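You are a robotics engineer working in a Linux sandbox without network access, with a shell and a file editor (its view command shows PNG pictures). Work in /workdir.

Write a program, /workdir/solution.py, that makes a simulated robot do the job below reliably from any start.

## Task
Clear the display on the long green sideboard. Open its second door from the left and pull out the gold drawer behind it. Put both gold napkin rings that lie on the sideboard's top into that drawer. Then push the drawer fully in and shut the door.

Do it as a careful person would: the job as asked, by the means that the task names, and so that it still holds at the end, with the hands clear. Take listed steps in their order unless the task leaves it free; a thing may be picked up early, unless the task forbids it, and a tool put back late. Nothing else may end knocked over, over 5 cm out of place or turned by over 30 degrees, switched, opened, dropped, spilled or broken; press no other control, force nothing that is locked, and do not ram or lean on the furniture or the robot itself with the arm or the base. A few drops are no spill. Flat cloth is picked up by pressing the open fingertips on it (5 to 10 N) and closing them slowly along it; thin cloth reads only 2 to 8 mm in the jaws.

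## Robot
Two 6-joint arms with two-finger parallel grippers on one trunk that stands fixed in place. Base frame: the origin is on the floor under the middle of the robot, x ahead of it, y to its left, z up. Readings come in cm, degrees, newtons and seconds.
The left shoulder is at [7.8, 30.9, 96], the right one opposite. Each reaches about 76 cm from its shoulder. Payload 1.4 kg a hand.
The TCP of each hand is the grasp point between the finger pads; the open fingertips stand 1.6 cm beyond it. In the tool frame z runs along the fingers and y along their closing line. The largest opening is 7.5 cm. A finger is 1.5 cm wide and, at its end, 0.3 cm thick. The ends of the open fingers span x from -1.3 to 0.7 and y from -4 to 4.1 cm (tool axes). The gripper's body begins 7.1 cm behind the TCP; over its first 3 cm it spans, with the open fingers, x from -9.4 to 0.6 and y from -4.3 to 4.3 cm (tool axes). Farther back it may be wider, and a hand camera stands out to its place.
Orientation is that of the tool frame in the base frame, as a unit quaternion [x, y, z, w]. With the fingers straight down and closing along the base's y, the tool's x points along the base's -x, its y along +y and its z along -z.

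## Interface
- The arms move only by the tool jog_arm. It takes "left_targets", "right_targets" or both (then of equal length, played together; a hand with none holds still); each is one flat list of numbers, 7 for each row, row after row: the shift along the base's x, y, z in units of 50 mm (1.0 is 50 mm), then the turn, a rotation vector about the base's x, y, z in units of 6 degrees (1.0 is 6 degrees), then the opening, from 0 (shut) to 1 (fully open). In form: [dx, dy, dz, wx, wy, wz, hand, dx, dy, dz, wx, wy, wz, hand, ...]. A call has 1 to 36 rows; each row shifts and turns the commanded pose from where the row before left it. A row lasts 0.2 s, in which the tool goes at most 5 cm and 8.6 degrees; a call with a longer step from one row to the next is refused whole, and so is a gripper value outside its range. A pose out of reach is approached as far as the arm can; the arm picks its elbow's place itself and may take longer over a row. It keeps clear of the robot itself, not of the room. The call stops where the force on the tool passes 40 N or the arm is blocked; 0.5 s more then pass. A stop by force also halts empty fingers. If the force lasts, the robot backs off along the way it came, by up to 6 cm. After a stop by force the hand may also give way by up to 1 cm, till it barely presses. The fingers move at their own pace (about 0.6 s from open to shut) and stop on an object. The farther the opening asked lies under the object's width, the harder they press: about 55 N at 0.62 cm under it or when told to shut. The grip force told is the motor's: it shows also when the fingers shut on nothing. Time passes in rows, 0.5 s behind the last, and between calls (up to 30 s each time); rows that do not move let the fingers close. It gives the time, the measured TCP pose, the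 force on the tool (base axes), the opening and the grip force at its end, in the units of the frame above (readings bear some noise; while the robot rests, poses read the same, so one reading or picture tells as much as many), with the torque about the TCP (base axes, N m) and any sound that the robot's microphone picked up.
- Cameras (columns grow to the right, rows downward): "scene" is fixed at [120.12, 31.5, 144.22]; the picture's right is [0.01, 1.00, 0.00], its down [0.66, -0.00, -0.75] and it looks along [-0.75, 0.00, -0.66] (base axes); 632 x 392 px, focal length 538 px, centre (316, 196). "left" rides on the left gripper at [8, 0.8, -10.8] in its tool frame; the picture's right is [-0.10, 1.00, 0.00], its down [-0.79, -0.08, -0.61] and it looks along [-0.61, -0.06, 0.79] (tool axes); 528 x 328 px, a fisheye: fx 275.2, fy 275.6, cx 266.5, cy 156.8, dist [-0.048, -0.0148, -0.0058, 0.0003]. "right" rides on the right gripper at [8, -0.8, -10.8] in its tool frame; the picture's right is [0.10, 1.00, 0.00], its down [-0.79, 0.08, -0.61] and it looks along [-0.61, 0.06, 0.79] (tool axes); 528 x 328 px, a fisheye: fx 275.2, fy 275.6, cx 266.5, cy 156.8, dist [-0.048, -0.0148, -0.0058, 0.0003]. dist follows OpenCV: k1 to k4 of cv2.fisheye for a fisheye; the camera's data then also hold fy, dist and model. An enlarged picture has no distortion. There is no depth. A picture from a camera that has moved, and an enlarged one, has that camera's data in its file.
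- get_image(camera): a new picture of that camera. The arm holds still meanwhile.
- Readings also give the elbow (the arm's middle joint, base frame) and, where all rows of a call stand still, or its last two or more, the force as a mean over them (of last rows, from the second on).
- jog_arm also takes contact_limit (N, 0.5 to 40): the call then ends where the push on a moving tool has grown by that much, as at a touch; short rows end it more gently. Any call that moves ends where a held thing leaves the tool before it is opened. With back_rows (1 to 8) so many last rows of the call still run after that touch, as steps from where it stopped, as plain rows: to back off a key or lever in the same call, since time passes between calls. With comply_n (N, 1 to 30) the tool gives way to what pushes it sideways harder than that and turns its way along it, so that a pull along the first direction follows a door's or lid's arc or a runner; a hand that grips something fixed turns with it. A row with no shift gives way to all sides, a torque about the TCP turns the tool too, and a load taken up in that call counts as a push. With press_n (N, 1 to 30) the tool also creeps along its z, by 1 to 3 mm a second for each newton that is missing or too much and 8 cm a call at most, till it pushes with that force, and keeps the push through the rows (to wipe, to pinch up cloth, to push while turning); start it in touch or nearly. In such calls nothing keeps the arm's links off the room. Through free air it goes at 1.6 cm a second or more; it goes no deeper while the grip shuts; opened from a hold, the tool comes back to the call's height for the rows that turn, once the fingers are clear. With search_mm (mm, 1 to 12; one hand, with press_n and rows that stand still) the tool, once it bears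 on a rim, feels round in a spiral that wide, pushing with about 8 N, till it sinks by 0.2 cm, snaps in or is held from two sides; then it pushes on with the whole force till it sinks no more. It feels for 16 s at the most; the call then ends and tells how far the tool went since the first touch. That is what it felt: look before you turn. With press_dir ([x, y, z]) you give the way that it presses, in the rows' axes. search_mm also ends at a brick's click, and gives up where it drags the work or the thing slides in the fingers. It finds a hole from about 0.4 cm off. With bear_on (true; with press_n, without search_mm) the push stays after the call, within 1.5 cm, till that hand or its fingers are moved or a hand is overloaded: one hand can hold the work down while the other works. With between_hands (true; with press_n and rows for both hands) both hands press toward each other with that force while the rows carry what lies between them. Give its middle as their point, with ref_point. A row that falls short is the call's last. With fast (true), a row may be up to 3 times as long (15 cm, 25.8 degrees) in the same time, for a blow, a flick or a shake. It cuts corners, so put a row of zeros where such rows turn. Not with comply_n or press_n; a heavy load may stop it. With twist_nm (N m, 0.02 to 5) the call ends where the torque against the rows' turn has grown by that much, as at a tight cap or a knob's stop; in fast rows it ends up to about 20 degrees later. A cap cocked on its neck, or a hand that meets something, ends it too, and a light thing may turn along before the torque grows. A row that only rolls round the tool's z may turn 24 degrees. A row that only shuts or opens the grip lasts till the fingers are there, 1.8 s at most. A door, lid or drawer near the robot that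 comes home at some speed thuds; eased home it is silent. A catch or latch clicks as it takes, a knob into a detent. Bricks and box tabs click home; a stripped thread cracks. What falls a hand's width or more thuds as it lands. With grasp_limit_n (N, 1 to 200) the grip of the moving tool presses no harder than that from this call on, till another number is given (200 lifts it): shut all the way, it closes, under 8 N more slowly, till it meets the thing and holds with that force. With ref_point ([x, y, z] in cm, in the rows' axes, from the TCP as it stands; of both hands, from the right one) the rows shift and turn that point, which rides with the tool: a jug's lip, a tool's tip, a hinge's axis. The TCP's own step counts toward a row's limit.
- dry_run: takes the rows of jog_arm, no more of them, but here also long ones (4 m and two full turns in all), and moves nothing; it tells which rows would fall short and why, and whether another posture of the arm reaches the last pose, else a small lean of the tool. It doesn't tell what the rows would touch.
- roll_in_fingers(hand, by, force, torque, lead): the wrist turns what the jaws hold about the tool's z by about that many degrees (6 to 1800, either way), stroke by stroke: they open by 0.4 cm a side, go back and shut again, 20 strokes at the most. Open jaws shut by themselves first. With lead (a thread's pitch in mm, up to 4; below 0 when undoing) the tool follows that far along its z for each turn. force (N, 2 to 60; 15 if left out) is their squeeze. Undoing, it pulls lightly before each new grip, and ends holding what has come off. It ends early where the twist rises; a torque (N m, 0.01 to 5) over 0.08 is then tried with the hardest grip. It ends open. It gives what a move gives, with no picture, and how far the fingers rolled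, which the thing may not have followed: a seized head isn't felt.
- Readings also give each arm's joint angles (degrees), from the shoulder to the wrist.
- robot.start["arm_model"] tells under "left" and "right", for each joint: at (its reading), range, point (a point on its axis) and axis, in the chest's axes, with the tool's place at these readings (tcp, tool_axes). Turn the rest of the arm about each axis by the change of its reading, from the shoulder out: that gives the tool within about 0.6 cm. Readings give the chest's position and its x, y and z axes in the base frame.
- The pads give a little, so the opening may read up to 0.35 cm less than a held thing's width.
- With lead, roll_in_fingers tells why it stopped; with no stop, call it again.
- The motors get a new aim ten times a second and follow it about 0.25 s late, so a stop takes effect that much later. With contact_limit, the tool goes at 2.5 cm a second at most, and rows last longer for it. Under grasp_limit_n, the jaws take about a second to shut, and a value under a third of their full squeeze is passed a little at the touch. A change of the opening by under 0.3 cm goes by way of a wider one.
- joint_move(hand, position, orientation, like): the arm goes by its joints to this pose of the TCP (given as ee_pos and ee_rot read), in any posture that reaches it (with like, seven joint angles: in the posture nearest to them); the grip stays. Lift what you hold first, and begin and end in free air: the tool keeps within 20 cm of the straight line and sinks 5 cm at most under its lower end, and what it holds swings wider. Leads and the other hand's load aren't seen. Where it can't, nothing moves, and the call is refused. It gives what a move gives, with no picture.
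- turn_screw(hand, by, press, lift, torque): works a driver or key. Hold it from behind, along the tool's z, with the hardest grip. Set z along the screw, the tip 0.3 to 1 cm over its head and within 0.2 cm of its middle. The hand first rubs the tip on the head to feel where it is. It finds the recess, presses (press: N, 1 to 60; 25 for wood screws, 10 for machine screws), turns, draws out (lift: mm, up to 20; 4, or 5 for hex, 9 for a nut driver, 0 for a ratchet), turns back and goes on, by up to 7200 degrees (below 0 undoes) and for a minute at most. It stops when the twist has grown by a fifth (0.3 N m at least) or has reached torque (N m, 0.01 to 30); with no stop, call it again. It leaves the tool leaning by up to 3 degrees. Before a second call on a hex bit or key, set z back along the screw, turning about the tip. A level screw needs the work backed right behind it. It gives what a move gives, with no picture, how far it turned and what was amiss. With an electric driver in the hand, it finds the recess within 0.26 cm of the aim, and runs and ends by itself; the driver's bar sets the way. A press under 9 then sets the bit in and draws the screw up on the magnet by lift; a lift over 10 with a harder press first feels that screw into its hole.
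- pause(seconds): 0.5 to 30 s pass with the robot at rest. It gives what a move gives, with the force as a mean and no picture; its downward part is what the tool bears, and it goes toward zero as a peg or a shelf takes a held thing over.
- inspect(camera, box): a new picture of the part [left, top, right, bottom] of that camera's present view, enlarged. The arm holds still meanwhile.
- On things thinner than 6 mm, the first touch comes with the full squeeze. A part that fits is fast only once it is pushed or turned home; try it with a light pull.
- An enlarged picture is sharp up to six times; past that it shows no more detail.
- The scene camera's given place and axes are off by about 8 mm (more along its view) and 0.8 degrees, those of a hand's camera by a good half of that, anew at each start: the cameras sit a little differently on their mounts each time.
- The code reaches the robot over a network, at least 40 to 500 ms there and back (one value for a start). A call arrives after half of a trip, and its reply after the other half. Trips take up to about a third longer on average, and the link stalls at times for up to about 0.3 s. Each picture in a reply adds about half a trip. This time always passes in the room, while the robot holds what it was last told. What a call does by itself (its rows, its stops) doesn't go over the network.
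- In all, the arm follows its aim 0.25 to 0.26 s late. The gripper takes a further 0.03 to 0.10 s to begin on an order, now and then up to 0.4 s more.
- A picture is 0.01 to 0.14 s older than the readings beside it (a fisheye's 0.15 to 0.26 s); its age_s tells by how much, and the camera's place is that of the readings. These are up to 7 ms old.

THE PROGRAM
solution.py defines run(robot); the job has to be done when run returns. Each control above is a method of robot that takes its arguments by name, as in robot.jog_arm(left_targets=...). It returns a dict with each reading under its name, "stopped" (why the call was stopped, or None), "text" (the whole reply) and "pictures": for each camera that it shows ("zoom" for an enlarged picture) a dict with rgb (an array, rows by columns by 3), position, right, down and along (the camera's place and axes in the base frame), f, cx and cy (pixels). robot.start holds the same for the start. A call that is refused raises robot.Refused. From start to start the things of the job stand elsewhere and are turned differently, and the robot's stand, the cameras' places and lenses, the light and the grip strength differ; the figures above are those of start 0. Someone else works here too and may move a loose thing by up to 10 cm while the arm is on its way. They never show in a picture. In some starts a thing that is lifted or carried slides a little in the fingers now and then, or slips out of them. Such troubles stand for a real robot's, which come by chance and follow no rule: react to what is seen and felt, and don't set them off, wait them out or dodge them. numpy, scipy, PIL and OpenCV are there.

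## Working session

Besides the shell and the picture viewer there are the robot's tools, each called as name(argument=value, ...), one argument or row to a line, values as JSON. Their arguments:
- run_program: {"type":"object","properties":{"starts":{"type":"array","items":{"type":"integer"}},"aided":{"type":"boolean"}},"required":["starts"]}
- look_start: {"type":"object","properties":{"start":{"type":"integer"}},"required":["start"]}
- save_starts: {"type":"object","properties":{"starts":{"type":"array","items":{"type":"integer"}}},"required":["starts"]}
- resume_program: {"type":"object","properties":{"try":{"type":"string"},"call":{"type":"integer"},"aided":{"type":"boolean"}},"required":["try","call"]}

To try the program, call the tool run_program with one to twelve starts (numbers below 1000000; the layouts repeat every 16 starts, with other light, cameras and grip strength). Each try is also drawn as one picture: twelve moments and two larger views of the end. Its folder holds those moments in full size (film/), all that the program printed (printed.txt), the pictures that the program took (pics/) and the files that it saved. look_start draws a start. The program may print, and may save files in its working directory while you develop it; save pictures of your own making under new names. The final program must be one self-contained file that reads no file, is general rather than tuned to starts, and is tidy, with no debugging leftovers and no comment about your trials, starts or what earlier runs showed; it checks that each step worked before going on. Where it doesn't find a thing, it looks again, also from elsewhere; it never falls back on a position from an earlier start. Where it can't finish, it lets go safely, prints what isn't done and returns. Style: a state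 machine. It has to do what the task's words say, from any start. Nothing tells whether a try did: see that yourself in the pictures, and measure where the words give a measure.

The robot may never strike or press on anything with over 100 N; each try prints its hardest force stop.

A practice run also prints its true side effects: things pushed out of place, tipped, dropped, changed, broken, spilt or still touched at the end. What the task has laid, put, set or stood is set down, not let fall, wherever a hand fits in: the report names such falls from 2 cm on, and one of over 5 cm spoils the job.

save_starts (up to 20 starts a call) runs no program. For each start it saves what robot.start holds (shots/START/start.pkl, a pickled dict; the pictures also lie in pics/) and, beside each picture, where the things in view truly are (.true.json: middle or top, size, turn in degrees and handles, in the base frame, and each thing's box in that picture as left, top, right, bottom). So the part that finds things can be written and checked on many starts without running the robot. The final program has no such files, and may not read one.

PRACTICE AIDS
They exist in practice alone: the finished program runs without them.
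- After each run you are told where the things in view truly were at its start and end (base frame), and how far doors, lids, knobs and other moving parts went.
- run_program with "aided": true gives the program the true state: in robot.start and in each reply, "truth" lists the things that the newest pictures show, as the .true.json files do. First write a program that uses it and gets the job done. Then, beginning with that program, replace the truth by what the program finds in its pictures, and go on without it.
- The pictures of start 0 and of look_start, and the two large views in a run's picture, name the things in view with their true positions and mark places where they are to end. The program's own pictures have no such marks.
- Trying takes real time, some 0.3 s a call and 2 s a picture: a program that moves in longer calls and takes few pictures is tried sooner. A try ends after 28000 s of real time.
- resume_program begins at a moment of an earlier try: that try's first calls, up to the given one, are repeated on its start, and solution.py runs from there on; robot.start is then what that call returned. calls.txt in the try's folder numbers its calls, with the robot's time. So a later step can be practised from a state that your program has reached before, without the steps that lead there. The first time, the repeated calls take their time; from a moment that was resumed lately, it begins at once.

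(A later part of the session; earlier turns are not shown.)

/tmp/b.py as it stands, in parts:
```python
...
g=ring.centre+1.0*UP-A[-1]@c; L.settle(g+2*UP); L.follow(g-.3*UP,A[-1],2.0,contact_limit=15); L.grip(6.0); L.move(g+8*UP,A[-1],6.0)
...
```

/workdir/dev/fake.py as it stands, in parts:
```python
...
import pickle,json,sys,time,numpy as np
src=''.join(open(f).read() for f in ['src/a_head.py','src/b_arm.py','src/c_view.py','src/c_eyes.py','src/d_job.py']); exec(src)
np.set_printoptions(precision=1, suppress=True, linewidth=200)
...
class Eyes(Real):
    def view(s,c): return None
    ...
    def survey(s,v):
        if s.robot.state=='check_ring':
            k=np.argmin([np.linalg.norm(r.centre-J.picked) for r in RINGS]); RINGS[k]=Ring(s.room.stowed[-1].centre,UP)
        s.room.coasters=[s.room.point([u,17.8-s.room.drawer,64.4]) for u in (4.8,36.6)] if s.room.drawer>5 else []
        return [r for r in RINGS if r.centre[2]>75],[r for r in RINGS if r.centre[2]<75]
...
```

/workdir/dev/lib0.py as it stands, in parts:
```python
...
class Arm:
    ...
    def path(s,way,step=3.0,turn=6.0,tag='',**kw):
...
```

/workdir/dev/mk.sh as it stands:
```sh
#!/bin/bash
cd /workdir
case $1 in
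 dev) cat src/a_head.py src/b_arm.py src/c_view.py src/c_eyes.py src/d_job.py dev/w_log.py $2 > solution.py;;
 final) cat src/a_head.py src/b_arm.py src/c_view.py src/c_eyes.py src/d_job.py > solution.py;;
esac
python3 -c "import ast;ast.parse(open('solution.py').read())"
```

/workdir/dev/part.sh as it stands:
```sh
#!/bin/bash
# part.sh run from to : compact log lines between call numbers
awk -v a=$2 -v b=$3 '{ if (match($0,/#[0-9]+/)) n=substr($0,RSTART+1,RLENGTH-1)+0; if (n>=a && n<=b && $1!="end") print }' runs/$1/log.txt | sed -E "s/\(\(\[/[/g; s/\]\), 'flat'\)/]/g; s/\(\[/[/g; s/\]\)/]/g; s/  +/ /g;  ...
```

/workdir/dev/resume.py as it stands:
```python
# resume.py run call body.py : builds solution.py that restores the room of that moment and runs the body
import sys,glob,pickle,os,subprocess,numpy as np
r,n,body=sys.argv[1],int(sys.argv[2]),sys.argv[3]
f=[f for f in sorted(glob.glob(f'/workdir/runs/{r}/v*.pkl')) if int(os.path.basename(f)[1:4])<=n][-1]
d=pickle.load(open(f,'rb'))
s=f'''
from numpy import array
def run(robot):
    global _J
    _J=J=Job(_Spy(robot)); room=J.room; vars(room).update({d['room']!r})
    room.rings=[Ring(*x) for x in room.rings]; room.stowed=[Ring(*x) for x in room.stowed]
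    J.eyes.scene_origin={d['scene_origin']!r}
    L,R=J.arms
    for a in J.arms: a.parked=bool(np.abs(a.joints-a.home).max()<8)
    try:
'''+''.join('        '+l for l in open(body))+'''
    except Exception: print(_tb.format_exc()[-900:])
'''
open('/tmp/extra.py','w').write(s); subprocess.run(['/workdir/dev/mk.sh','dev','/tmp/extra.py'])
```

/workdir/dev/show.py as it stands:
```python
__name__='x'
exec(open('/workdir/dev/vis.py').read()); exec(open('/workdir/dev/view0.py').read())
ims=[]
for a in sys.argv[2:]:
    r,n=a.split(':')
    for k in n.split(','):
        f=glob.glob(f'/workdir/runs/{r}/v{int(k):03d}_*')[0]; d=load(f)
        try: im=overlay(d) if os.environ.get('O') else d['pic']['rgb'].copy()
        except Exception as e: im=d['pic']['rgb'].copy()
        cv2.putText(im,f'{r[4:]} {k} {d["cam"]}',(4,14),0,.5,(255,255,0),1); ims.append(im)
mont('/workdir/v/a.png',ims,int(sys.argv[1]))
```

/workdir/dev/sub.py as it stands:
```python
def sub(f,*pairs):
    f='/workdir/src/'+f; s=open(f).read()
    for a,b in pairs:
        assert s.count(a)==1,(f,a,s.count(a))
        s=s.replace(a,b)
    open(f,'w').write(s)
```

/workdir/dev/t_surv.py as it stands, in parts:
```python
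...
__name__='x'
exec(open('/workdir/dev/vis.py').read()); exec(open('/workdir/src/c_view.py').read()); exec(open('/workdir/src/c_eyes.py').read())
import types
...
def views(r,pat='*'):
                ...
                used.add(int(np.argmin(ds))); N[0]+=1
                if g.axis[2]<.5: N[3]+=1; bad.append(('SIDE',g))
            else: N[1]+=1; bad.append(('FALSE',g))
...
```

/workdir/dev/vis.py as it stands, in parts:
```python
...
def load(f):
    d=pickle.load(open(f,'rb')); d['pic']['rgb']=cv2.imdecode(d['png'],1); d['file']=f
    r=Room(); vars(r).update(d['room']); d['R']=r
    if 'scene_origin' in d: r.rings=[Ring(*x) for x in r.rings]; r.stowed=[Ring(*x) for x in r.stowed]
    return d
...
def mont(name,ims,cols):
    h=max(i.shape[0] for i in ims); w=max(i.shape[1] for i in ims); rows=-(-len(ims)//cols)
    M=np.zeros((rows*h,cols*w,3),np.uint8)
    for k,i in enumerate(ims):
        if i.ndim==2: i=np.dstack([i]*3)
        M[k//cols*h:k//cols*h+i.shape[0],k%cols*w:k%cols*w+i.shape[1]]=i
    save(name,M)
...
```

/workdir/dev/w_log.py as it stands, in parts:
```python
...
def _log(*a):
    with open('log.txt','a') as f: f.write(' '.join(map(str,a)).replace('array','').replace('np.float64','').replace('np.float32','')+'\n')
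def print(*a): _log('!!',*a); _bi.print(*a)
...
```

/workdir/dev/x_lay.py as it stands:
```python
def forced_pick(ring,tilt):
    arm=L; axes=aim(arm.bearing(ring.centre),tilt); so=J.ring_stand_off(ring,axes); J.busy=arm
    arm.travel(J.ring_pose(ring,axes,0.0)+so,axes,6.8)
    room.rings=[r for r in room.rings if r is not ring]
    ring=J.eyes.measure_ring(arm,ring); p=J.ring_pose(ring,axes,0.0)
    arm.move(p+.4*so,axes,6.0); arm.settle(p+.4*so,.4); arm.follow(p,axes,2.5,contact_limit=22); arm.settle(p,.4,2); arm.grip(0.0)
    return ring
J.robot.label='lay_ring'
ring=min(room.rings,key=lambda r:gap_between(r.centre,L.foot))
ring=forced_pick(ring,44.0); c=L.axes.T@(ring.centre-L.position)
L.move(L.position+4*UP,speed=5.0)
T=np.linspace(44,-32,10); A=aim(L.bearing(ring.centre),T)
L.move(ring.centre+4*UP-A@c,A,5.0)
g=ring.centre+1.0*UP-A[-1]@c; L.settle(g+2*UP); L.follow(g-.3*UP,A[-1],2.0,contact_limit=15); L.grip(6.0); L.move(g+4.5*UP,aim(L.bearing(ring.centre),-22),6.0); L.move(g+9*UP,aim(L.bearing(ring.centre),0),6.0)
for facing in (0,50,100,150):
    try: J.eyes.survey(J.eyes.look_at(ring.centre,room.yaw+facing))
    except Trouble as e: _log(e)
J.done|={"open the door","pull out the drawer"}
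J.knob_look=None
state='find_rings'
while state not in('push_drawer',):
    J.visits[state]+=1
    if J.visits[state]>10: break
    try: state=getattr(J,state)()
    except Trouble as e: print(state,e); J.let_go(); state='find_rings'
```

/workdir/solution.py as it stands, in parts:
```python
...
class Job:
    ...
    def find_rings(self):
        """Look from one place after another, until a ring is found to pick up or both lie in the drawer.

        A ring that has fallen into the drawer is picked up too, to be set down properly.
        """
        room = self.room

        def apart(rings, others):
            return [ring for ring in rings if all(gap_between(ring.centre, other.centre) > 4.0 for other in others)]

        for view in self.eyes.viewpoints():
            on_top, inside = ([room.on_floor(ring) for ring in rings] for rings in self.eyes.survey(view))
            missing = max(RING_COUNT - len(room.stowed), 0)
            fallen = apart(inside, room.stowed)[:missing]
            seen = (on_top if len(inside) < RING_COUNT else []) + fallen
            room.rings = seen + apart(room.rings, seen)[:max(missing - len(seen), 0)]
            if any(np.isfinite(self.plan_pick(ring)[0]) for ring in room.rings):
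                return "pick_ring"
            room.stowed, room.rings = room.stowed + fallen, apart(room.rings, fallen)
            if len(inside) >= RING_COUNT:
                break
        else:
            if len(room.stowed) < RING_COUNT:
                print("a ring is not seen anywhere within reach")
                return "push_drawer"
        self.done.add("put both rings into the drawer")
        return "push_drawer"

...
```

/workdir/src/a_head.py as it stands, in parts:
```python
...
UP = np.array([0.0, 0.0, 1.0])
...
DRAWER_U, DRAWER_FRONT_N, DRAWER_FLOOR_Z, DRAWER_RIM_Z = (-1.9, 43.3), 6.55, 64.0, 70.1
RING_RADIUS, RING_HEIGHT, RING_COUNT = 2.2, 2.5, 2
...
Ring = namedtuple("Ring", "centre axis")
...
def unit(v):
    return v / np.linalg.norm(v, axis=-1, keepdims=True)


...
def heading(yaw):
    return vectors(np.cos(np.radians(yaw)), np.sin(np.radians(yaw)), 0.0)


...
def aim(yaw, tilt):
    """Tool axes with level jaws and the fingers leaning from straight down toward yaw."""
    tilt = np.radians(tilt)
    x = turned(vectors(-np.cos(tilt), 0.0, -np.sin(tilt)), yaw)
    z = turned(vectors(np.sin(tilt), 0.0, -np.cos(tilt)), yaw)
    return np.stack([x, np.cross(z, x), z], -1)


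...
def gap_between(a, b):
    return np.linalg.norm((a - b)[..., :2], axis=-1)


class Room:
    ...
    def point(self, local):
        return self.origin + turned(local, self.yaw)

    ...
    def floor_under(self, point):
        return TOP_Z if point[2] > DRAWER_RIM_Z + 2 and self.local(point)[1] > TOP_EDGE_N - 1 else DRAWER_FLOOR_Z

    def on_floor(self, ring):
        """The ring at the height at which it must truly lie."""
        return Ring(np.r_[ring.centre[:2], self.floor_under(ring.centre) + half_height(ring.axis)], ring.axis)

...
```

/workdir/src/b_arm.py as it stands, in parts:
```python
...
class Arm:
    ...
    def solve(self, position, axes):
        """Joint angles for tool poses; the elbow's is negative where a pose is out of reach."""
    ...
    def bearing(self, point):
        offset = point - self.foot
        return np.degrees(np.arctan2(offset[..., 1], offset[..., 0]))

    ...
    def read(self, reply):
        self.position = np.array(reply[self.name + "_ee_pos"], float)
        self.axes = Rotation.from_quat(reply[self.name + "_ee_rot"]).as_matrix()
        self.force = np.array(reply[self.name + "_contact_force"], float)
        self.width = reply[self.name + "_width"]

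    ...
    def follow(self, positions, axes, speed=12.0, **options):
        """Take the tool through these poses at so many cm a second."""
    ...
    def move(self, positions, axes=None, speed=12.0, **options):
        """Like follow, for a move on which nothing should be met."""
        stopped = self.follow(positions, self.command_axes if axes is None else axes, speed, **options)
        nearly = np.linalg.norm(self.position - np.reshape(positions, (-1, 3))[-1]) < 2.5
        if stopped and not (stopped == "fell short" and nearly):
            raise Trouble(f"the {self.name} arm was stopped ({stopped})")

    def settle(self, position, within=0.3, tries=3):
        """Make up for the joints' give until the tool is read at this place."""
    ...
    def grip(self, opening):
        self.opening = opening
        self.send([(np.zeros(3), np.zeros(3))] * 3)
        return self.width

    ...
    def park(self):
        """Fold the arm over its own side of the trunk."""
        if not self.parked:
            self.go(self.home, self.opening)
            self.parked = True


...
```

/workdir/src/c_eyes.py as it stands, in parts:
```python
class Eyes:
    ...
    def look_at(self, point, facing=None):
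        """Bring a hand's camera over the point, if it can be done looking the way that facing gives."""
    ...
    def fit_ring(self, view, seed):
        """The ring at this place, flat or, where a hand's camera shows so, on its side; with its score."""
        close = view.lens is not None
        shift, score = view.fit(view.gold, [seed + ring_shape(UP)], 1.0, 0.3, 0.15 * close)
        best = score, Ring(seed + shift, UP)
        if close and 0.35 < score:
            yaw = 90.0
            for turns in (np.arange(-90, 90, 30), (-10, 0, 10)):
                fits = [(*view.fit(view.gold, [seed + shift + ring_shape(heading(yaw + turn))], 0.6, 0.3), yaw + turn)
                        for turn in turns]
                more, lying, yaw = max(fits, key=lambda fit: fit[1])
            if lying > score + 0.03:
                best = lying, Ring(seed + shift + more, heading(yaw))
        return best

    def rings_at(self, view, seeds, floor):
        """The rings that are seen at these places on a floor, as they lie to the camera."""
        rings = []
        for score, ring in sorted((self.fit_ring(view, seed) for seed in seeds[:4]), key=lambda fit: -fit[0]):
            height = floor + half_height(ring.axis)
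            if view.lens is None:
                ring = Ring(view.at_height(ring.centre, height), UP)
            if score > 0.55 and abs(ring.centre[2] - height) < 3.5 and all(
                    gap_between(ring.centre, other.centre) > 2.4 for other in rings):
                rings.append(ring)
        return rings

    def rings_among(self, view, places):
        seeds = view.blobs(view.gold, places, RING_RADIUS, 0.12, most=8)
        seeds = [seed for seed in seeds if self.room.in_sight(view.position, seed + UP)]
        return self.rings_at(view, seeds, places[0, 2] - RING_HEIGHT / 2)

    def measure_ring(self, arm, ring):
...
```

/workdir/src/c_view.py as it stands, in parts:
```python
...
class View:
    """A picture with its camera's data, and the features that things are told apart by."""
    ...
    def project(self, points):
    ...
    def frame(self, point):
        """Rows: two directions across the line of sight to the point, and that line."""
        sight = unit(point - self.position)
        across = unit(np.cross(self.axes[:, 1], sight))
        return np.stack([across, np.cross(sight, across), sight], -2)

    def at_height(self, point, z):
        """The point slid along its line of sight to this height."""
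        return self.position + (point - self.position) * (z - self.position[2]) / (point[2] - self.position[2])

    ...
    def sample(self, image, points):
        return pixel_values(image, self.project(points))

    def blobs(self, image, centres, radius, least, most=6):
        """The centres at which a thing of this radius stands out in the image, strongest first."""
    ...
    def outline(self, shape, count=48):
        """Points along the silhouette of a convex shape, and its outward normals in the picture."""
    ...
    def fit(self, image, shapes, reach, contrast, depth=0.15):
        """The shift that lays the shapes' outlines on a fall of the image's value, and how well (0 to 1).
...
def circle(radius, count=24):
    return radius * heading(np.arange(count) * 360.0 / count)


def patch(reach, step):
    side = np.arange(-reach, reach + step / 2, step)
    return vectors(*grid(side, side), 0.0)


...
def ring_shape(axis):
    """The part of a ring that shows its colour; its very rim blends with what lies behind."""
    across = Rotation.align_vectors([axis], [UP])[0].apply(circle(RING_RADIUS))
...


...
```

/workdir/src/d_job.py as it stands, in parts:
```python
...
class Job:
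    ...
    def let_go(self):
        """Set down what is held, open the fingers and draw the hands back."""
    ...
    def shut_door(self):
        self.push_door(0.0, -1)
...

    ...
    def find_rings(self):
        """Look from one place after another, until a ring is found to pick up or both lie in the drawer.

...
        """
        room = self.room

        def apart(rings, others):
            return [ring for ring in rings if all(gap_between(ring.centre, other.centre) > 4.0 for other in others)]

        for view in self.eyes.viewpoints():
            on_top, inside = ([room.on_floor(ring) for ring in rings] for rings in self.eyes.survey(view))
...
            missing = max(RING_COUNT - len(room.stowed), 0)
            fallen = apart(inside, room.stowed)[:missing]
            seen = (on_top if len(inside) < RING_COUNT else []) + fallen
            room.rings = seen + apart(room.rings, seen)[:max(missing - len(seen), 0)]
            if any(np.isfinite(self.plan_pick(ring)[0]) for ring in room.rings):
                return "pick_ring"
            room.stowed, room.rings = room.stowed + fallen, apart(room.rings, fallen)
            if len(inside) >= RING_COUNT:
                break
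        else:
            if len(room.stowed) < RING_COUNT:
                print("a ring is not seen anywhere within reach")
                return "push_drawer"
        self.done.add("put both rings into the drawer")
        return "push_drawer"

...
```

resume_program(
  try="012_start18",
  call=62,
  aided=true,
)

```text
start 18: the program ran to its end; ended at 322 s after 74 calls; force stops 0; side effects: none; picture: runs/016_start18/film.png
truly, at the start (base frame, cm): second sideboard door middle [55.8, 10.2, 48.4], turned to 0.0 degrees (shut 0.0, open 100.0); napkin ring middle [55.2, 29.1, 77.2], turned 59.0 degrees; napkin ring middle [37.4, 38.0, 77.2], turned -140.0 degrees; small marble obelisk middle [51.8, 42.9, 80.5], turned -45.0 degrees; left lamp price tag middle [43.6, 57.1, 111.6], turned to -0.0 degrees (shut -2.0, open 150.0); left marble lamp middle [39.6, 61.1, 114.3], turned -45.0 degrees
truly, at the end (base frame, cm): second sideboard door middle [54.5, -23.7, 48.4], turned to 86.9 degrees (shut 0.0, open 100.0); coaster drawer middle [55.6, 11.9, 64.8], slid to 22.07 (shut 0.0, open 28.0); napkin ring middle [47.3, 7.4, 65.2], turned 31.0 degrees; inner drawer top [54.2, 10.5, 64.0], turned -45.0 degrees; napkin ring middle [52.3, 5.7, 65.2], turned 167.0 degrees; marble coaster middle [38.8, 17.6, 64.4], turned -45.0 degrees; marble coaster middle [61.3, -4.8, 64.4], turned -45.0 degrees; small marble obelisk middle [51.8, 42.9, 80.5], turned -45.0 degrees; tall glass vase middle [77.3, 27.7, 97.1], turned -45.0 degrees
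truly, parts that move: second sideboard door turns from 0 (shut) to 100 (open) degrees: 0 at the start, 0 to 86.9 on the way, 86.9 at the end; left lamp price tag turns from -2 (shut) to 150 (open) degrees: -0 at the start, -0 to -0 on the way, -0 at the end; coaster drawer slides from 0 (shut) to 280 (open) mm: 220.7 at the start, 220.7 to 220.7 on the way, 220.7 at the end; napkin drawer slides from 0 (shut) to 280 (open) mm: 0 at the start, 0 to 0 on the way, 0 at the end; first sideboard door turns from 0 (shut) to 108 (open) degrees: 0 at the start, 0 to 0 on the way, 0 at the end
```

```bash
cd /workdir && dev/part.sh 016_start18 10 75 150 | grep -v "^ *#" ; ls runs/016_start18/*.pkl | wc -l; python3 dev/show.py 3 016_start18:16,19,22,25,27,30
```

```text
 -- survey #17 [[[10.5, 14.3, 77.], [-8.9, 8.8, 78.9], 'SIDE -305')], []] T [[10.1, 14.4, 77.2], [-8.8, 9.2, 78.2]]
 -- survey #20 [[[10.3, 14.2, 77.2], [-8.9, 8.7, 78.8], 'SIDE -305')], []] T [[10.1, 14.4, 77.2], [-8.8, 9.2, 78.2]]
 -- survey #23 [[[10.1, 14., 77.2], [-8.7, 8.2, 79.], 'SIDE -305')], []] T [[10.1, 14.4, 77.2], [-8.8, 9.2, 78.2]]
 -- survey #26 [[[9.9, 13.9, 77.4], [-9.5, 10.1, 75.5]], []] T [[10.1, 14.4, 77.2], [-8.8, 9.2, 78.2]]
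== find_rings #26
 -- survey #28 [[[9.9, 13.9, 77.4], [-9.4, 10., 75.6]], []] T [[10.1, 14.4, 77.2], [-8.8, 9.2, 78.2]]
== pick_ring #28
 -- ring #31 [10.1 14. 77.2]  T [[10.1, 14.4, 77.2], [-8.8, 9.2, 78.2]]
 -- ring #36 [10. 14.2 77.1]  T [[10.1, 14.4, 77.2], [-8.8, 9.2, 78.2]]
== stow_ring #39
== check_ring #45
 -- survey #48 [[], [[19.4, -7.2, 65.3]]] T [[19.7, -6.6, 65.2], [-8.8, 9.2, 78.2]]
== find_rings #48
 -- survey #50 [[], [[19.4, -7.2, 65.3]]] T [[19.7, -6.6, 65.2], [-8.8, 9.2, 78.2]]
== pick_ring #50
 -- ring #53 [-9.1 8.5 78.5] [1. 0.2 0.] T [[19.7, -6.6, 65.2], [-8.8, 9.2, 78.2]]
== pick_ring #53
 -- ring #56 [-8.9 8.7 78.8] [1. 0.2 0.] T [[19.7, -6.6, 65.2], [-8.8, 9.2, 78.2]]
 -- ring #59 [-9. 8.8 78.7] [1. 0.2 0.] T [[19.7, -6.6, 65.2], [-8.8, 9.2, 78.2]]
== stow_ring #61
== check_ring #67
 -- survey #70 [[], [[24.3, -4.8, 65.2]]] T [[19.7, -6.6, 65.2], [24.5, -4.3, 65.2]]
== find_rings #70
 -- survey #72 [[], [[24.3, -4.8, 65.1]]] T [[19.7, -6.6, 65.2], [24.5, -4.3, 65.2]]
 -- survey #74 [[], [[23.3, -3.2, 65.3], [18.7, -5.6, 65.2]]] T [[19.7, -6.6, 65.2], [24.5, -4.3, 65.2]]
16Traceback (most recent call last):
  File "/workdir/dev/show.py", line 7, in <module>
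    f=glob.glob(f'/workdir/runs/{r}/v{int(k):03d}_*')[0]; d=load(f)
      ~~~~~~~~~~~~~~~~~~~~~~~~~~~~~~~~~~~~~~~~~~~~~~~^^^
IndexError: list index out of range
```

```bash
cd /workdir && python3 dev/show.py 3 016_start18:17,20,23,26,53,59
```

```text
(no output)
```

View /workdir/v/a.png

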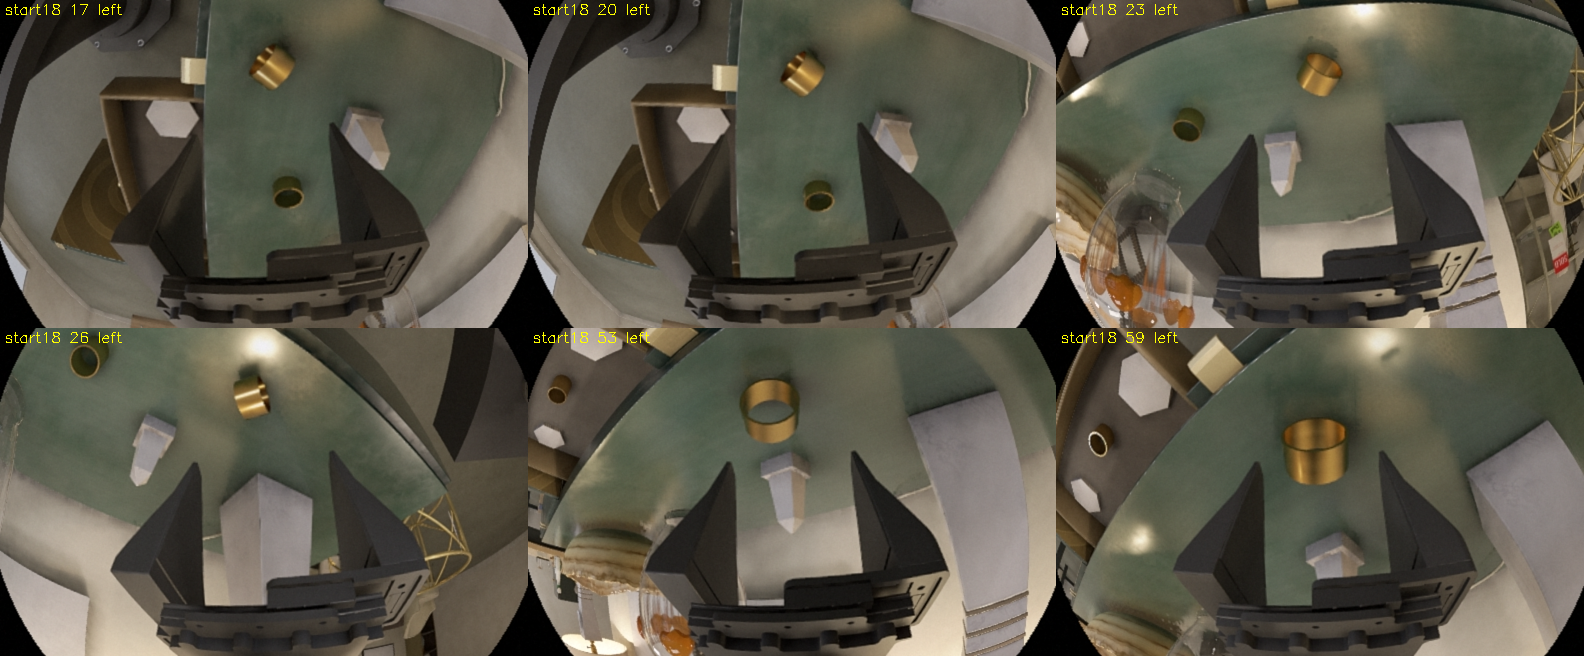

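```bash
cd /workdir && grep -n "^== " runs/013_start28/log.txt | tr '\n' ' ' | cut -c1-700; echo; python3 - <<'E'
s=open('/workdir/dev/x_lay.py').read()
s=s[:s.index("J.robot.label")]+'''J.robot.label='lay_ring'
room.rings=[room.on_floor(r) for r in J.eyes.survey(J.eyes.view('scene'))[0]]
ring=min(room.rings,key=lambda r:gap_between(r.centre,L.foot))
ring=forced_pick(ring,51.0); c=L.axes.T@(ring.centre-L.position)
L.move(L.position+5*UP,speed=5.0)
spot=room.point([15.0,-7.0,DRAWER_FLOOR_Z+2.2]); b=L.bearing(spot)
over=np.r_[spot[:2],81.0]
L.move(over-aim(b,15)@c,aim(b,15),8.0)
L.move(over-6*UP-aim(b,-12)@c,aim(b,-12),6.0)
A=aim(b,-24); g=spot-A@c
L.move(g+2.5*UP,A,6.0); L.settle(g+2*UP); L.follow(g-.5*UP,A,2.0,contact_limit=15); L.grip(6.0); L.move(g+6*UP,aim(b,-15),6.0); L.move(g+13*UP,aim(b,5),6.0)
for facing in (0,50,100,150):
    try: J.eyes.survey(J.eyes.look_at(spot,room.yaw+facing))
    except Trouble as e: _log(e)
room.stowed=[Ring(spot,UP)]
state='find_rings'
while state not in('check_drawer_in',):
    J.visits[state]+=1
    if J.visits[state]>10: break
    try: state=getattr(J,state)()
    except Trouble as e: print(state,e); J.let_go(); state='find_rings'
J.shut_door(); L.park(); R.park()
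'''
open('/workdir/dev/x_lay2.py','w').write(s)
E
python3 dev/resume.py 013_start28 58 dev/x_lay2.py; sed -n 56,60p runs/013_start28/calls.txt
```

```text
1:== find_sideboard #0 7:== pull_door_ajar #6 21:== check_door_open #20 25:== swing_door_open #23 36:== check_door_open #32 40:== pull_drawer #35 55:== pull_drawer #51 59:== find_rings #54 62:== pick_ring #56 71:== stow_ring #65 78:== check_ring #70 82:== find_rings #73 86:== pick_ring #77 94:== stow_ring #85 101:== check_ring #90 105:== find_rings #93 108:== push_drawer #95 118:== check_drawer_in #103 125:== shut_door #109 138:== check_door_shut #120 

56 116.0 s get_image
57 121.2 s jog_arm
58 122.5 s pause
59 122.8 s get_image
60 124.8 s jog_arm
```

```bash
cd /workdir && python3 dev/resume.py 013_start28 56 dev/x_lay2.py
```

```text
(no output)
```

resume_program(
  try="013_start28",
  call=56,
  aided=true,
)

```text
start 28: the program ran to its end; ended at 141 s after 14 calls; force stops 0; side effects: napkin ring tipped; napkin ring is still touched; picture: runs/017_start28/film.png
truly, at the start (base frame, cm): second sideboard door middle [62.9, 24.3, 48.4], turned to 0.0 degrees (shut 0.0, open 100.0); napkin ring middle [58.2, 48.2, 77.2], turned -159.0 degrees; napkin ring middle [48.8, 53.3, 77.2], turned 141.0 degrees; small marble obelisk middle [54.9, 61.0, 80.5], turned -45.0 degrees
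truly, at the end (base frame, cm): second sideboard door middle [62.2, -10.3, 48.4], turned to 89.3 degrees (shut 0.0, open 100.0); coaster drawer middle [61.8, 25.1, 64.8], slid to 23.34 (shut 0.0, open 28.0); napkin ring middle [50.7, 22.5, 74.5], turned 174.0 degrees; inner drawer top [60.4, 23.7, 64.0], turned -45.0 degrees; napkin ring middle [48.8, 53.3, 77.2], turned 141.0 degrees; marble coaster middle [45.0, 30.9, 64.4], turned -45.0 degrees; marble coaster middle [67.5, 8.4, 64.4], turned -45.0 degrees; small marble obelisk middle [54.9, 61.0, 80.5], turned -45.0 degrees; tall glass vase middle [84.4, 41.8, 97.1], turned -45.0 degrees
truly, parts that move: second sideboard door turns from 0 (shut) to 100 (open) degrees: 0 at the start, 0 to 89.3 on the way, 89.3 at the end; first sideboard door turns from 0 (shut) to 108 (open) degrees: 0 at the start, 0 to 0 on the way, 0 at the end; coaster drawer slides from 0 (shut) to 280 (open) mm: 233.4 at the start, 233.4 to 233.4 on the way, 233.4 at the end; napkin drawer slides from 0 (shut) to 280 (open) mm: 0 at the start, 0 to 0 on the way, 0 at the end; left lamp price tag turns from -2 (shut) to 150 (open) degrees: -0 at the start, -0 to -0 on the way, -0 at the end
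Traceback (most recent call last):
  File "solution.py", line 1544, in run
    L.move(g+2.5*UP,A,6.0); L.settle(g+2*UP); L.follow(g-.5*UP,A,2.0,contact_limit=15); L.grip(6.0); L.move(g+6*UP,aim(b,-15),6.0); L.move(g+13*UP,aim(b,5),6.0)
    ~~~~~~^^^^^^^^^^^^^^^^
  File "solution.py", line 414, in move
    raise Trouble(f"the {self.name} arm was stopped ({stopped})")
<run_path>.Trouble: the left arm was stopped (fell short)
```

```bash
cd /workdir && python3 - <<'E'
s=open('/workdir/dev/x_lay2.py').read()
s=s.replace("spot=room.point([15.0,-7.0,DRAWER_FLOOR_Z+2.2])","spot=room.point([12.0,-10.5,DRAWER_FLOOR_Z+2.2])").replace("A=aim(b,-24)","tl=next(t for t in range(-26,0) if L.solve(spot-aim(b,t)@c,aim(b,t))[2]>14 and L.solve(spot+2.5*UP-aim(b,t)@c,aim(b,t))[3]<86); _log('tilt',tl); A=aim(b,tl)").replace("aim(b,-12)","aim(b,-5)").replace("aim(b,-15)","aim(b,-5)").replace("forced_pick(ring,51.0)","forced_pick(ring,53.0)")
open('/workdir/dev/x_lay2.py','w').write(s)
E
python3 dev/resume.py 013_start28 56 dev/x_lay2.py
```

```text
(no output)
```

resume_program(
  try="013_start28",
  call=56,
  aided=true,
)

```text
start 28: the program ran to its end; ended at 294 s after 76 calls; force stops 0; side effects: napkin ring tipped; picture: runs/018_start28/film.png
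truly, at the start (base frame, cm): second sideboard door middle [62.9, 24.3, 48.4], turned to 0.0 degrees (shut 0.0, open 100.0); napkin ring middle [58.2, 48.2, 77.2], turned -159.0 degrees; napkin ring middle [48.8, 53.3, 77.2], turned 141.0 degrees; small marble obelisk middle [54.9, 61.0, 80.5], turned -45.0 degrees
truly, at the end (base frame, cm): second sideboard door middle [62.9, 24.3, 48.4], turned to 0.0 degrees (shut 0.0, open 100.0); coaster drawer middle [78.3, 41.6, 64.8], slid to -0.0 (shut 0.0, open 28.0); napkin ring middle [70.4, 36.6, 65.2], turned 156.0 degrees; napkin ring middle [63.3, 39.4, 66.1], turned 78.0 degrees; small marble obelisk middle [54.9, 61.0, 80.5], turned -45.0 degrees
truly, parts that move: second sideboard door turns from 0 (shut) to 100 (open) degrees: 0 at the start, 0 to 89.3 on the way, 0 at the end; coaster drawer slides from 0 (shut) to 280 (open) mm: 233.4 at the start, -0 to 233.4 on the way, -0 at the end; napkin drawer slides from 0 (shut) to 280 (open) mm: 0 at the start, 0 to 0 on the way, 0 at the end; left lamp price tag turns from -2 (shut) to 150 (open) degrees: -0 at the start, -0 to -0 on the way, -0 at the end; first sideboard door turns from 0 (shut) to 108 (open) degrees: 0 at the start, 0 to 0 on the way, 0 at the end
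```

```bash
cd /workdir && cat > dev/t_feat.py <<'E'
import sys; A=sys.argv[1:]; sys.argv=sys.argv[:1]
exec(open('/workdir/dev/t_surv.py').read())
out=[]
for r in A:
  for d,V in views(r,'*'):
    if d['cam']=='scene' or not d['truth']: continue
    for t in d['truth']:
        if t['name']!='napkin ring': continue
        c=np.array(t['centre']); px=V.project(c)
        if not(10<px[0]<518 and 10<px[1]<318) or np.linalg.norm(c-V.position)>45: continue
        lying=abs(c[2]-78.2)<.3 or abs(c[2]-66.2)<.3
        if not lying and abs(c[2]-77.25)>.2 and abs(c[2]-65.25)>.2: continue
        seeds=V.blobs(V.gold,c+patch(2.5,.35)@V.frame(c),RING_RADIUS,.1,most=1)
        if not seeds: continue
        V2=types.SimpleNamespace(**{k:v for k,v in vars(V).items() if k in('position','axes','focal','centre','lens')})
        out.append(dict(V=vars(V2),png=d['png'],seed=seeds[0],c=c,lying=lying,name=r[5:8]+'_'+r[14:]+':'+os.path.basename(d['file'])[1:4],turn=t.get('turn')))
pickle.dump(out,open('/tmp/F%s.pkl'%os.environ.get('T',''),'wb')); print(len(out),sum(o['lying'] for o in out))
E
(T=a python3 dev/t_feat.py runs/011_start19 runs/011_start20 runs/012_* runs/016* runs/018* & T=b python3 dev/t_feat.py runs/013_* ; wait)
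cat > dev/t_feat2.py <<'E'
__name__='x'
exec(open('/workdir/dev/vis.py').read()); exec(open('/workdir/src/c_view.py').read())
F=sum((pickle.load(open(f,'rb')) for f in glob.glob('/tmp/F[a-z].pkl')),[])
def mk(o):
    v=o['V']; rgb=cv2.imdecode(o['png'],1)
    V=View(dict(position=v['position'],right=v['axes'][:,0],down=v['axes'][:,1],along=v['axes'][:,2],f=v['focal'][0],fy=v['focal'][1],cx=v['centre'][0],cy=v['centre'][1],dist=v['lens'],model='fisheye',rgb=rgb)); V.rgb=rgb; return V
def tile(V,c,txt,shape=None):
    R=275*3.6/np.linalg.norm(c-V.position); p=V.project(c); k=55/R
    im=cv2.warpAffine((255*(V.rgb/255.)**.7).astype(np.uint8),np.array([[k,0,55-k*p[0]],[0,k,55-k*p[1]]]),(110,110),flags=cv2.INTER_CUBIC)
    if shape is not None:
        for q in V.project(V.outline(shape,24)[0]): cv2.circle(im,tuple(np.round((q-p)*k+55).astype(int)),0,(255,0,255),-1)
    for i,t in enumerate(txt.split('|')): cv2.putText(im,t,(1,9+97*i),0,.33,(255,255,0),1)
    return im
if sys.argv[0].endswith('t_feat2.py'):
  rng=np.random.default_rng(0); L=[o for o in F if o['lying']]; G=[o for o in F if not o['lying']]
  ims=[tile(mk(o),o['seed'],o['name']) for o in L[:24]+[G[i] for i in rng.choice(len(G),48,replace=False)]]
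  mont('v/a.png',ims,12)
E
python3 dev/t_feat2.py
```

```text
232 13
266 0
```

View /workdir/v/a.png

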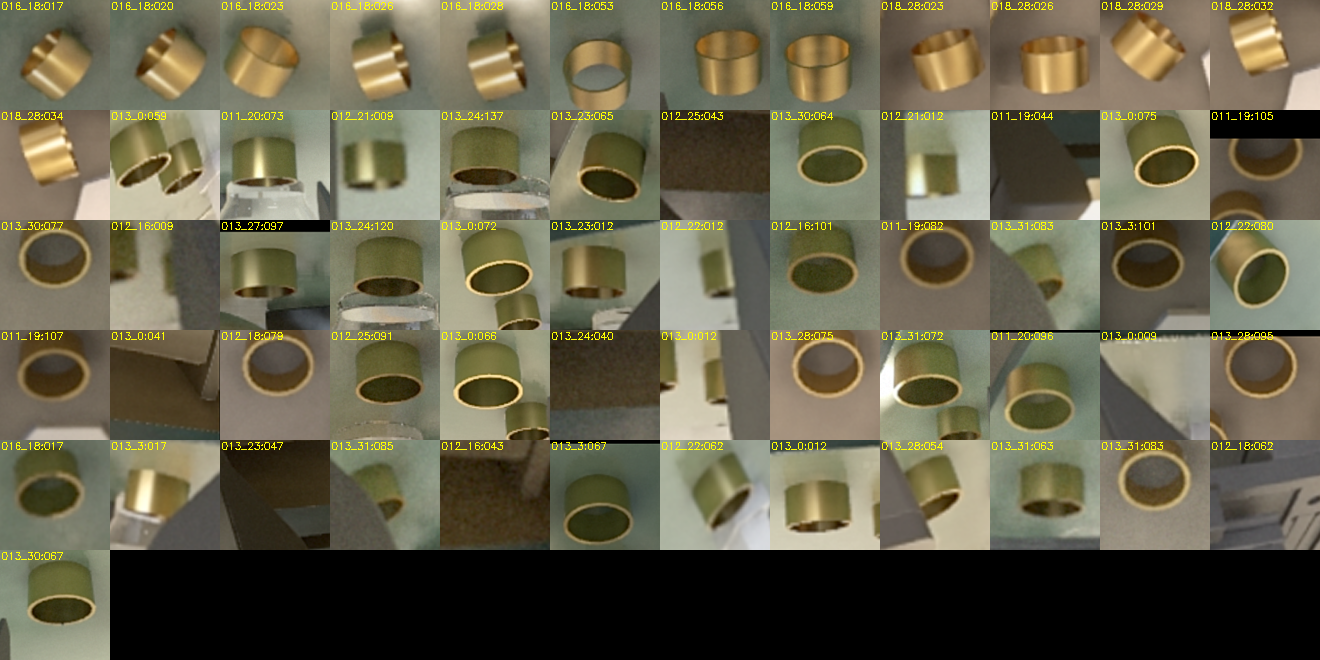

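```bash
cd /workdir && cat > dev/t_feat3.py <<'E'
import sys; sys.argv=['x']
exec(open('/workdir/dev/t_feat2.py').read())
res=[]
for o in F:
    V=mk(o); seed=o['seed']
    sh,sc=V.fit(V.gold,[seed+ring_shape(UP)],1.0,.3,.15); c=seed+sh
    sh2,sc2=V.fit(V.gold,[seed+ring_shape(UP)],1.6,.3,.15)
    around=circle(RING_RADIUS,16)[:,:2]@V.frame(c)[:2]
    ins=V.sample(V.light,c+np.array([.3,.55,.8])[:,None,None]*around); out=V.sample(V.light,c+np.array([1.45,1.8])[:,None,None]*around)
    b=np.nanmedian(ins)-np.nanmedian(out)
    el=np.degrees(np.arcsin(unit(V.position-c)[2]))
    res.append((o['lying'],sc,sc2,b,el,np.linalg.norm(c-o['c']),np.linalg.norm(seed+sh2-o['c'])))
R=np.array(res); pickle.dump(R,open('/tmp/R.pkl','wb'))
print('lying',R[R[:,0]==1][:,[1,2,3,4]].T)
G=R[(R[:,0]==0)&(R[:,1]>.4)]; print('flat bright pct',np.percentile(G[:,3],[0,10,50,90,95,99,100]),len(G))
print('reach 1.0 ok',((R[:,1]>.55)&(R[:,0]==0)).sum(),'1.6 ok',((R[:,2]>.55)&(R[:,0]==0)).sum(),'better',(R[:,2]>R[:,1]+.05).sum(),'worse',(R[:,2]<R[:,1]-.05).sum())
I=[i for i in np.argsort(-R[:,3]) if not R[i,0] and R[i,1]>.4][:24]
J=[i for i in np.argsort(-np.abs(R[:,2]-R[:,1])) if not R[i,0]][:24]
mont('v/a.png',[tile(mk(F[i]),F[i]['seed'],F[i]['name']+'|b%.2f s%.2f e%.0f'%tuple(R[i,[3,1,4]])) for i in I]+[tile(mk(F[i]),F[i]['seed'],F[i]['name']+'|%.2f > %.2f'%tuple(R[i,[1,2]])) for i in J],12)
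E
time python3 dev/t_feat3.py
```

```text
lying [[ 0.62  0.64  0.69  0.64  0.63  0.62  0.75  0.72  0.62  0.65  0.59  0.56  0.56]
 [ 0.62  0.64  0.69  0.64  0.63  0.62  0.75  0.72  0.62  0.65  0.59  0.56  0.56]
 [ 0.43  0.43  0.22  0.32  0.3   0.03  0.19  0.31  0.46  0.46  0.42  0.52  0.52]
 [68.65 67.8  57.29 58.18 58.16 36.39 60.62 56.62 71.09 71.07 70.68 71.04 71.07]]
flat bright pct [-0.9  -0.6  -0.46 -0.22 -0.06  0.52  1.65] 399
reach 1.0 ok 352 1.6 ok 359 better 19 worse 4
real	0m18.556s
user	0m18.523s
sys	0m0.220s
```

View /workdir/v/a.png

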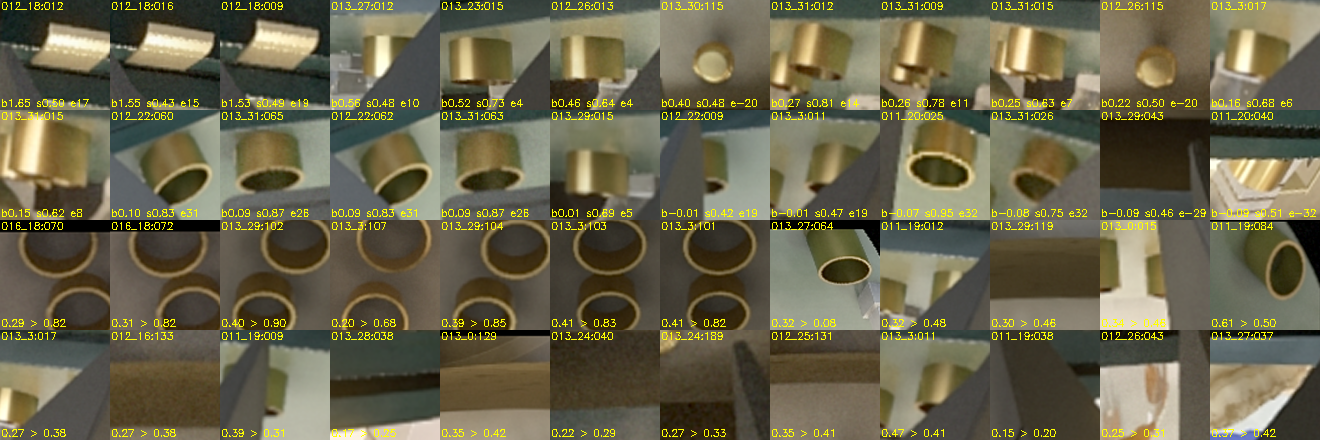

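```bash
cd /workdir && cat > /tmp/e.py <<'E'
exec(open('/workdir/dev/sub.py').read())
sub('c_eyes.py',('''        """The ring at this place, flat or, where a hand's camera shows so, on its side; with its score."""
        close = view.lens is not None
        shift, score = view.fit(view.gold, [seed + ring_shape(UP)], 1.0, 0.3, 0.15 * close)
        best = score, Ring(seed + shift, UP)
        if close and 0.35 < score:
''','''        """The ring at this place, with its score.

        A flat ring mirrors what it stands on and looks darker than that; one on its side shines.
        """
        close = view.lens is not None
        shift, score = view.fit(view.gold, [seed + ring_shape(UP)], 1.6 if close else 1.0, 0.3, 0.15 * close)
        best = score, Ring(seed + shift, UP)
        around = circle(RING_RADIUS, 16)[:, :2] @ view.frame(seed)[:2]
        ring, ground = (np.ma.median(np.ma.masked_invalid(
            [view.sample(view.light, seed + shift + size * around) for size in sizes]))
            for sizes in ((0.3, 0.55, 0.8), (1.45, 1.8)))
        if close and score > 0.35 and ring > ground - 0.06:
'''),('''            if lying > score + 0.03:
''','''            if lying > max(score + 0.08, 0.72):
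'''),('''            if score > 0.55 and abs(ring.centre[2] - height) < 3.5 and all(
                    gap_between(ring.centre, other.centre) > 2.4 for other in rings):
''','''            placed = abs(ring.centre[2] - height) < 3.5 and self.room.floor_under(ring.centre) == floor
            if score > 0.55 and placed and all(
                    gap_between(ring.centre, view.at_height(other.centre, ring.centre[2])) > 3.2 for other in rings):
'''),('''        return self.rings_at(view, seeds, places[0, 2] - RING_HEIGHT / 2)
''','''        return self.rings_at(view, seeds, self.room.floor_under(places[0]))
'''))
s=open('/workdir/dev/t_surv.py').read()
s=s.replace("if g.axis[2]<.5: N[3]+=1; bad.append(('SIDE',g))","tl=min(abs(T[int(np.argmin(ds))][2]-z) for z in(78.2,66.2))<.3\n                if (g.axis[2]<.5)!=tl: N[3]+=1; bad.append(('WRONG',g))\n                elif tl: print('   lying ok',round(float(sc.get(tuple(g.centre),0)),2))").replace("mont('v/a.png'","mont('v/%s.png'%os.environ.get('T','a')")
open('/workdir/dev/t_surv.py','w').write(s)
E
python3 /tmp/e.py; (T=a python3 dev/t_surv.py runs/011_start19 runs/011_start20 runs/012_* runs/016* runs/018* > /tmp/a.txt & T=b python3 dev/t_surv.py runs/013_* > /tmp/b.txt; wait); cat /tmp/a.txt /tmp/b.txt | sed 's/np.float64//g' | cut -c1-180
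```

```text
012_start16 074 left [('FALSE', [-2.5, 14.5, 76.7], (1.0), 0.57)] [[-0.4, 10.1, 77.2], [-6.9, 16.4, 77.2]]
   lying ok 0.79
   lying ok 0.8
   lying ok 0.83
016_start18 026 left [('WRONG', [-9.5, 10.2, 75.4], (1.0), 0.64)] [[10.1, 14.4, 77.2], [-8.8, 9.2, 78.2]]
016_start18 028 left [('WRONG', [-9.5, 10.0, 75.6], (1.0), 0.63)] [[10.1, 14.4, 77.2], [-8.8, 9.2, 78.2]]
   lying ok 0.81
   lying ok 0.84
   lying ok 0.85
   lying ok 0.85
   lying ok 0.86
   lying ok 0.86
   lying ok 0.77
   lying ok 0.77
018_start28 055 scene [('WRONG', [11.1, -10.3, 65.2], (1.0), 0.0)] [[18.8, -6.2, 65.2], [12.3, -10.0, 66.3]]
hit,false,missed,side [173, 1, 67, 3]
013_start28 056 left [('FALSE', [-1.4, 22.6, 74.4], (1.0), 0.68)] [[2.0, 16.8, 77.2], [-8.2, 13.7, 77.2]]
013_start3 091 left [('FALSE', [19.2, 2.6, 77.2], (1.0), 0.64)] [[17.0, 15.2, 77.2], [19.7, -6.7, 65.2]]
hit,false,missed,side [195, 2, 141, 0]
```

```bash
cd /workdir && cat > /tmp/e.py <<'E'
exec(open('/workdir/dev/sub.py').read())
sub('c_eyes.py',('''            yaw = 90.0
            for turns in (np.arange(-90, 90, 30), (-10, 0, 10)):
                fits = [(*view.fit(view.gold, [seed + shift + ring_shape(heading(yaw + turn))], 0.6, 0.3), yaw + turn)
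                        for turn in turns]
                more, lying, yaw = max(fits, key=lambda fit: fit[1])
            if lying > max(score + 0.08, 0.72):
                best = lying, Ring(seed + shift + more, heading(yaw))
''','''            centre, yaw = view.at_height(seed + shift, seed[2] + 0.5), 90.0
            for turns in (np.arange(-90, 90, 22.5), (-8, 0, 8)):
                fits = [(*view.fit(view.gold, [centre + ring_shape(heading(yaw + turn))], 1.0, 0.3), yaw + turn)
                        for turn in turns]
                shift, lying, yaw = max(fits, key=lambda fit: fit[1])
            if lying > max(score + 0.08, 0.72):
                best = lying, Ring(centre + shift, heading(yaw))
'''))
sub('d_job.py',('''        A ring that has fallen into the drawer is picked up too, to be set down properly.
''','''        A ring that has fallen into the drawer or lies there on its side is picked up too, to be set down flat.
'''),('''            missing = max(RING_COUNT - len(room.stowed), 0)
''','''            room.stowed = apart(room.stowed, [ring for ring in inside if ring.axis[2] < 0.5])
            missing = max(RING_COUNT - len(room.stowed), 0)
'''))
E
python3 /tmp/e.py; python3 dev/t_surv.py runs/016* runs/018* | sed 's/np.float64//g' | cut -c1-180 | tr '\n' ' '; echo; time python3 dev/fake.py 0 3 10 11; dev/mk.sh dev
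```

```text
   lying ok 0.79    lying ok 0.81    lying ok 0.84 016_start18 026 left [('WRONG', [-9.5, 10.2, 75.4], (1.0), 0.64)] [[10.1, 14.4, 77.2], [-8.8, 9.2, 78.2]]    lying ok 0.73    lying ok 0.81    lying ok 0.85    lying ok 0.85    lying ok 0.84    lying ok 0.85    lying ok 0.85    lying ok 0.76    lying ok 0.76 018_start28 055 scene [('WRONG', [11.1, -10.3, 65.2], (1.0), 0.0)] [[18.8, -6.2, 65.2], [12.3, -10.0, 66.3]] hit,false,missed,side [42, 0, 14, 2] 
start 0 The job is done.
start 3 The job is done.
start 10 The job is done.
start 11 The job is done.
real	0m36.480s
user	0m30.575s
sys	0m6.079s
```

```bash
cd /workdir && sed -i 's/if lying > max(score + 0.08, 0.72)/if lying > max(score + 0.07, 0.68)/' src/c_eyes.py && dev/mk.sh dev
```

```text
(no output)
```

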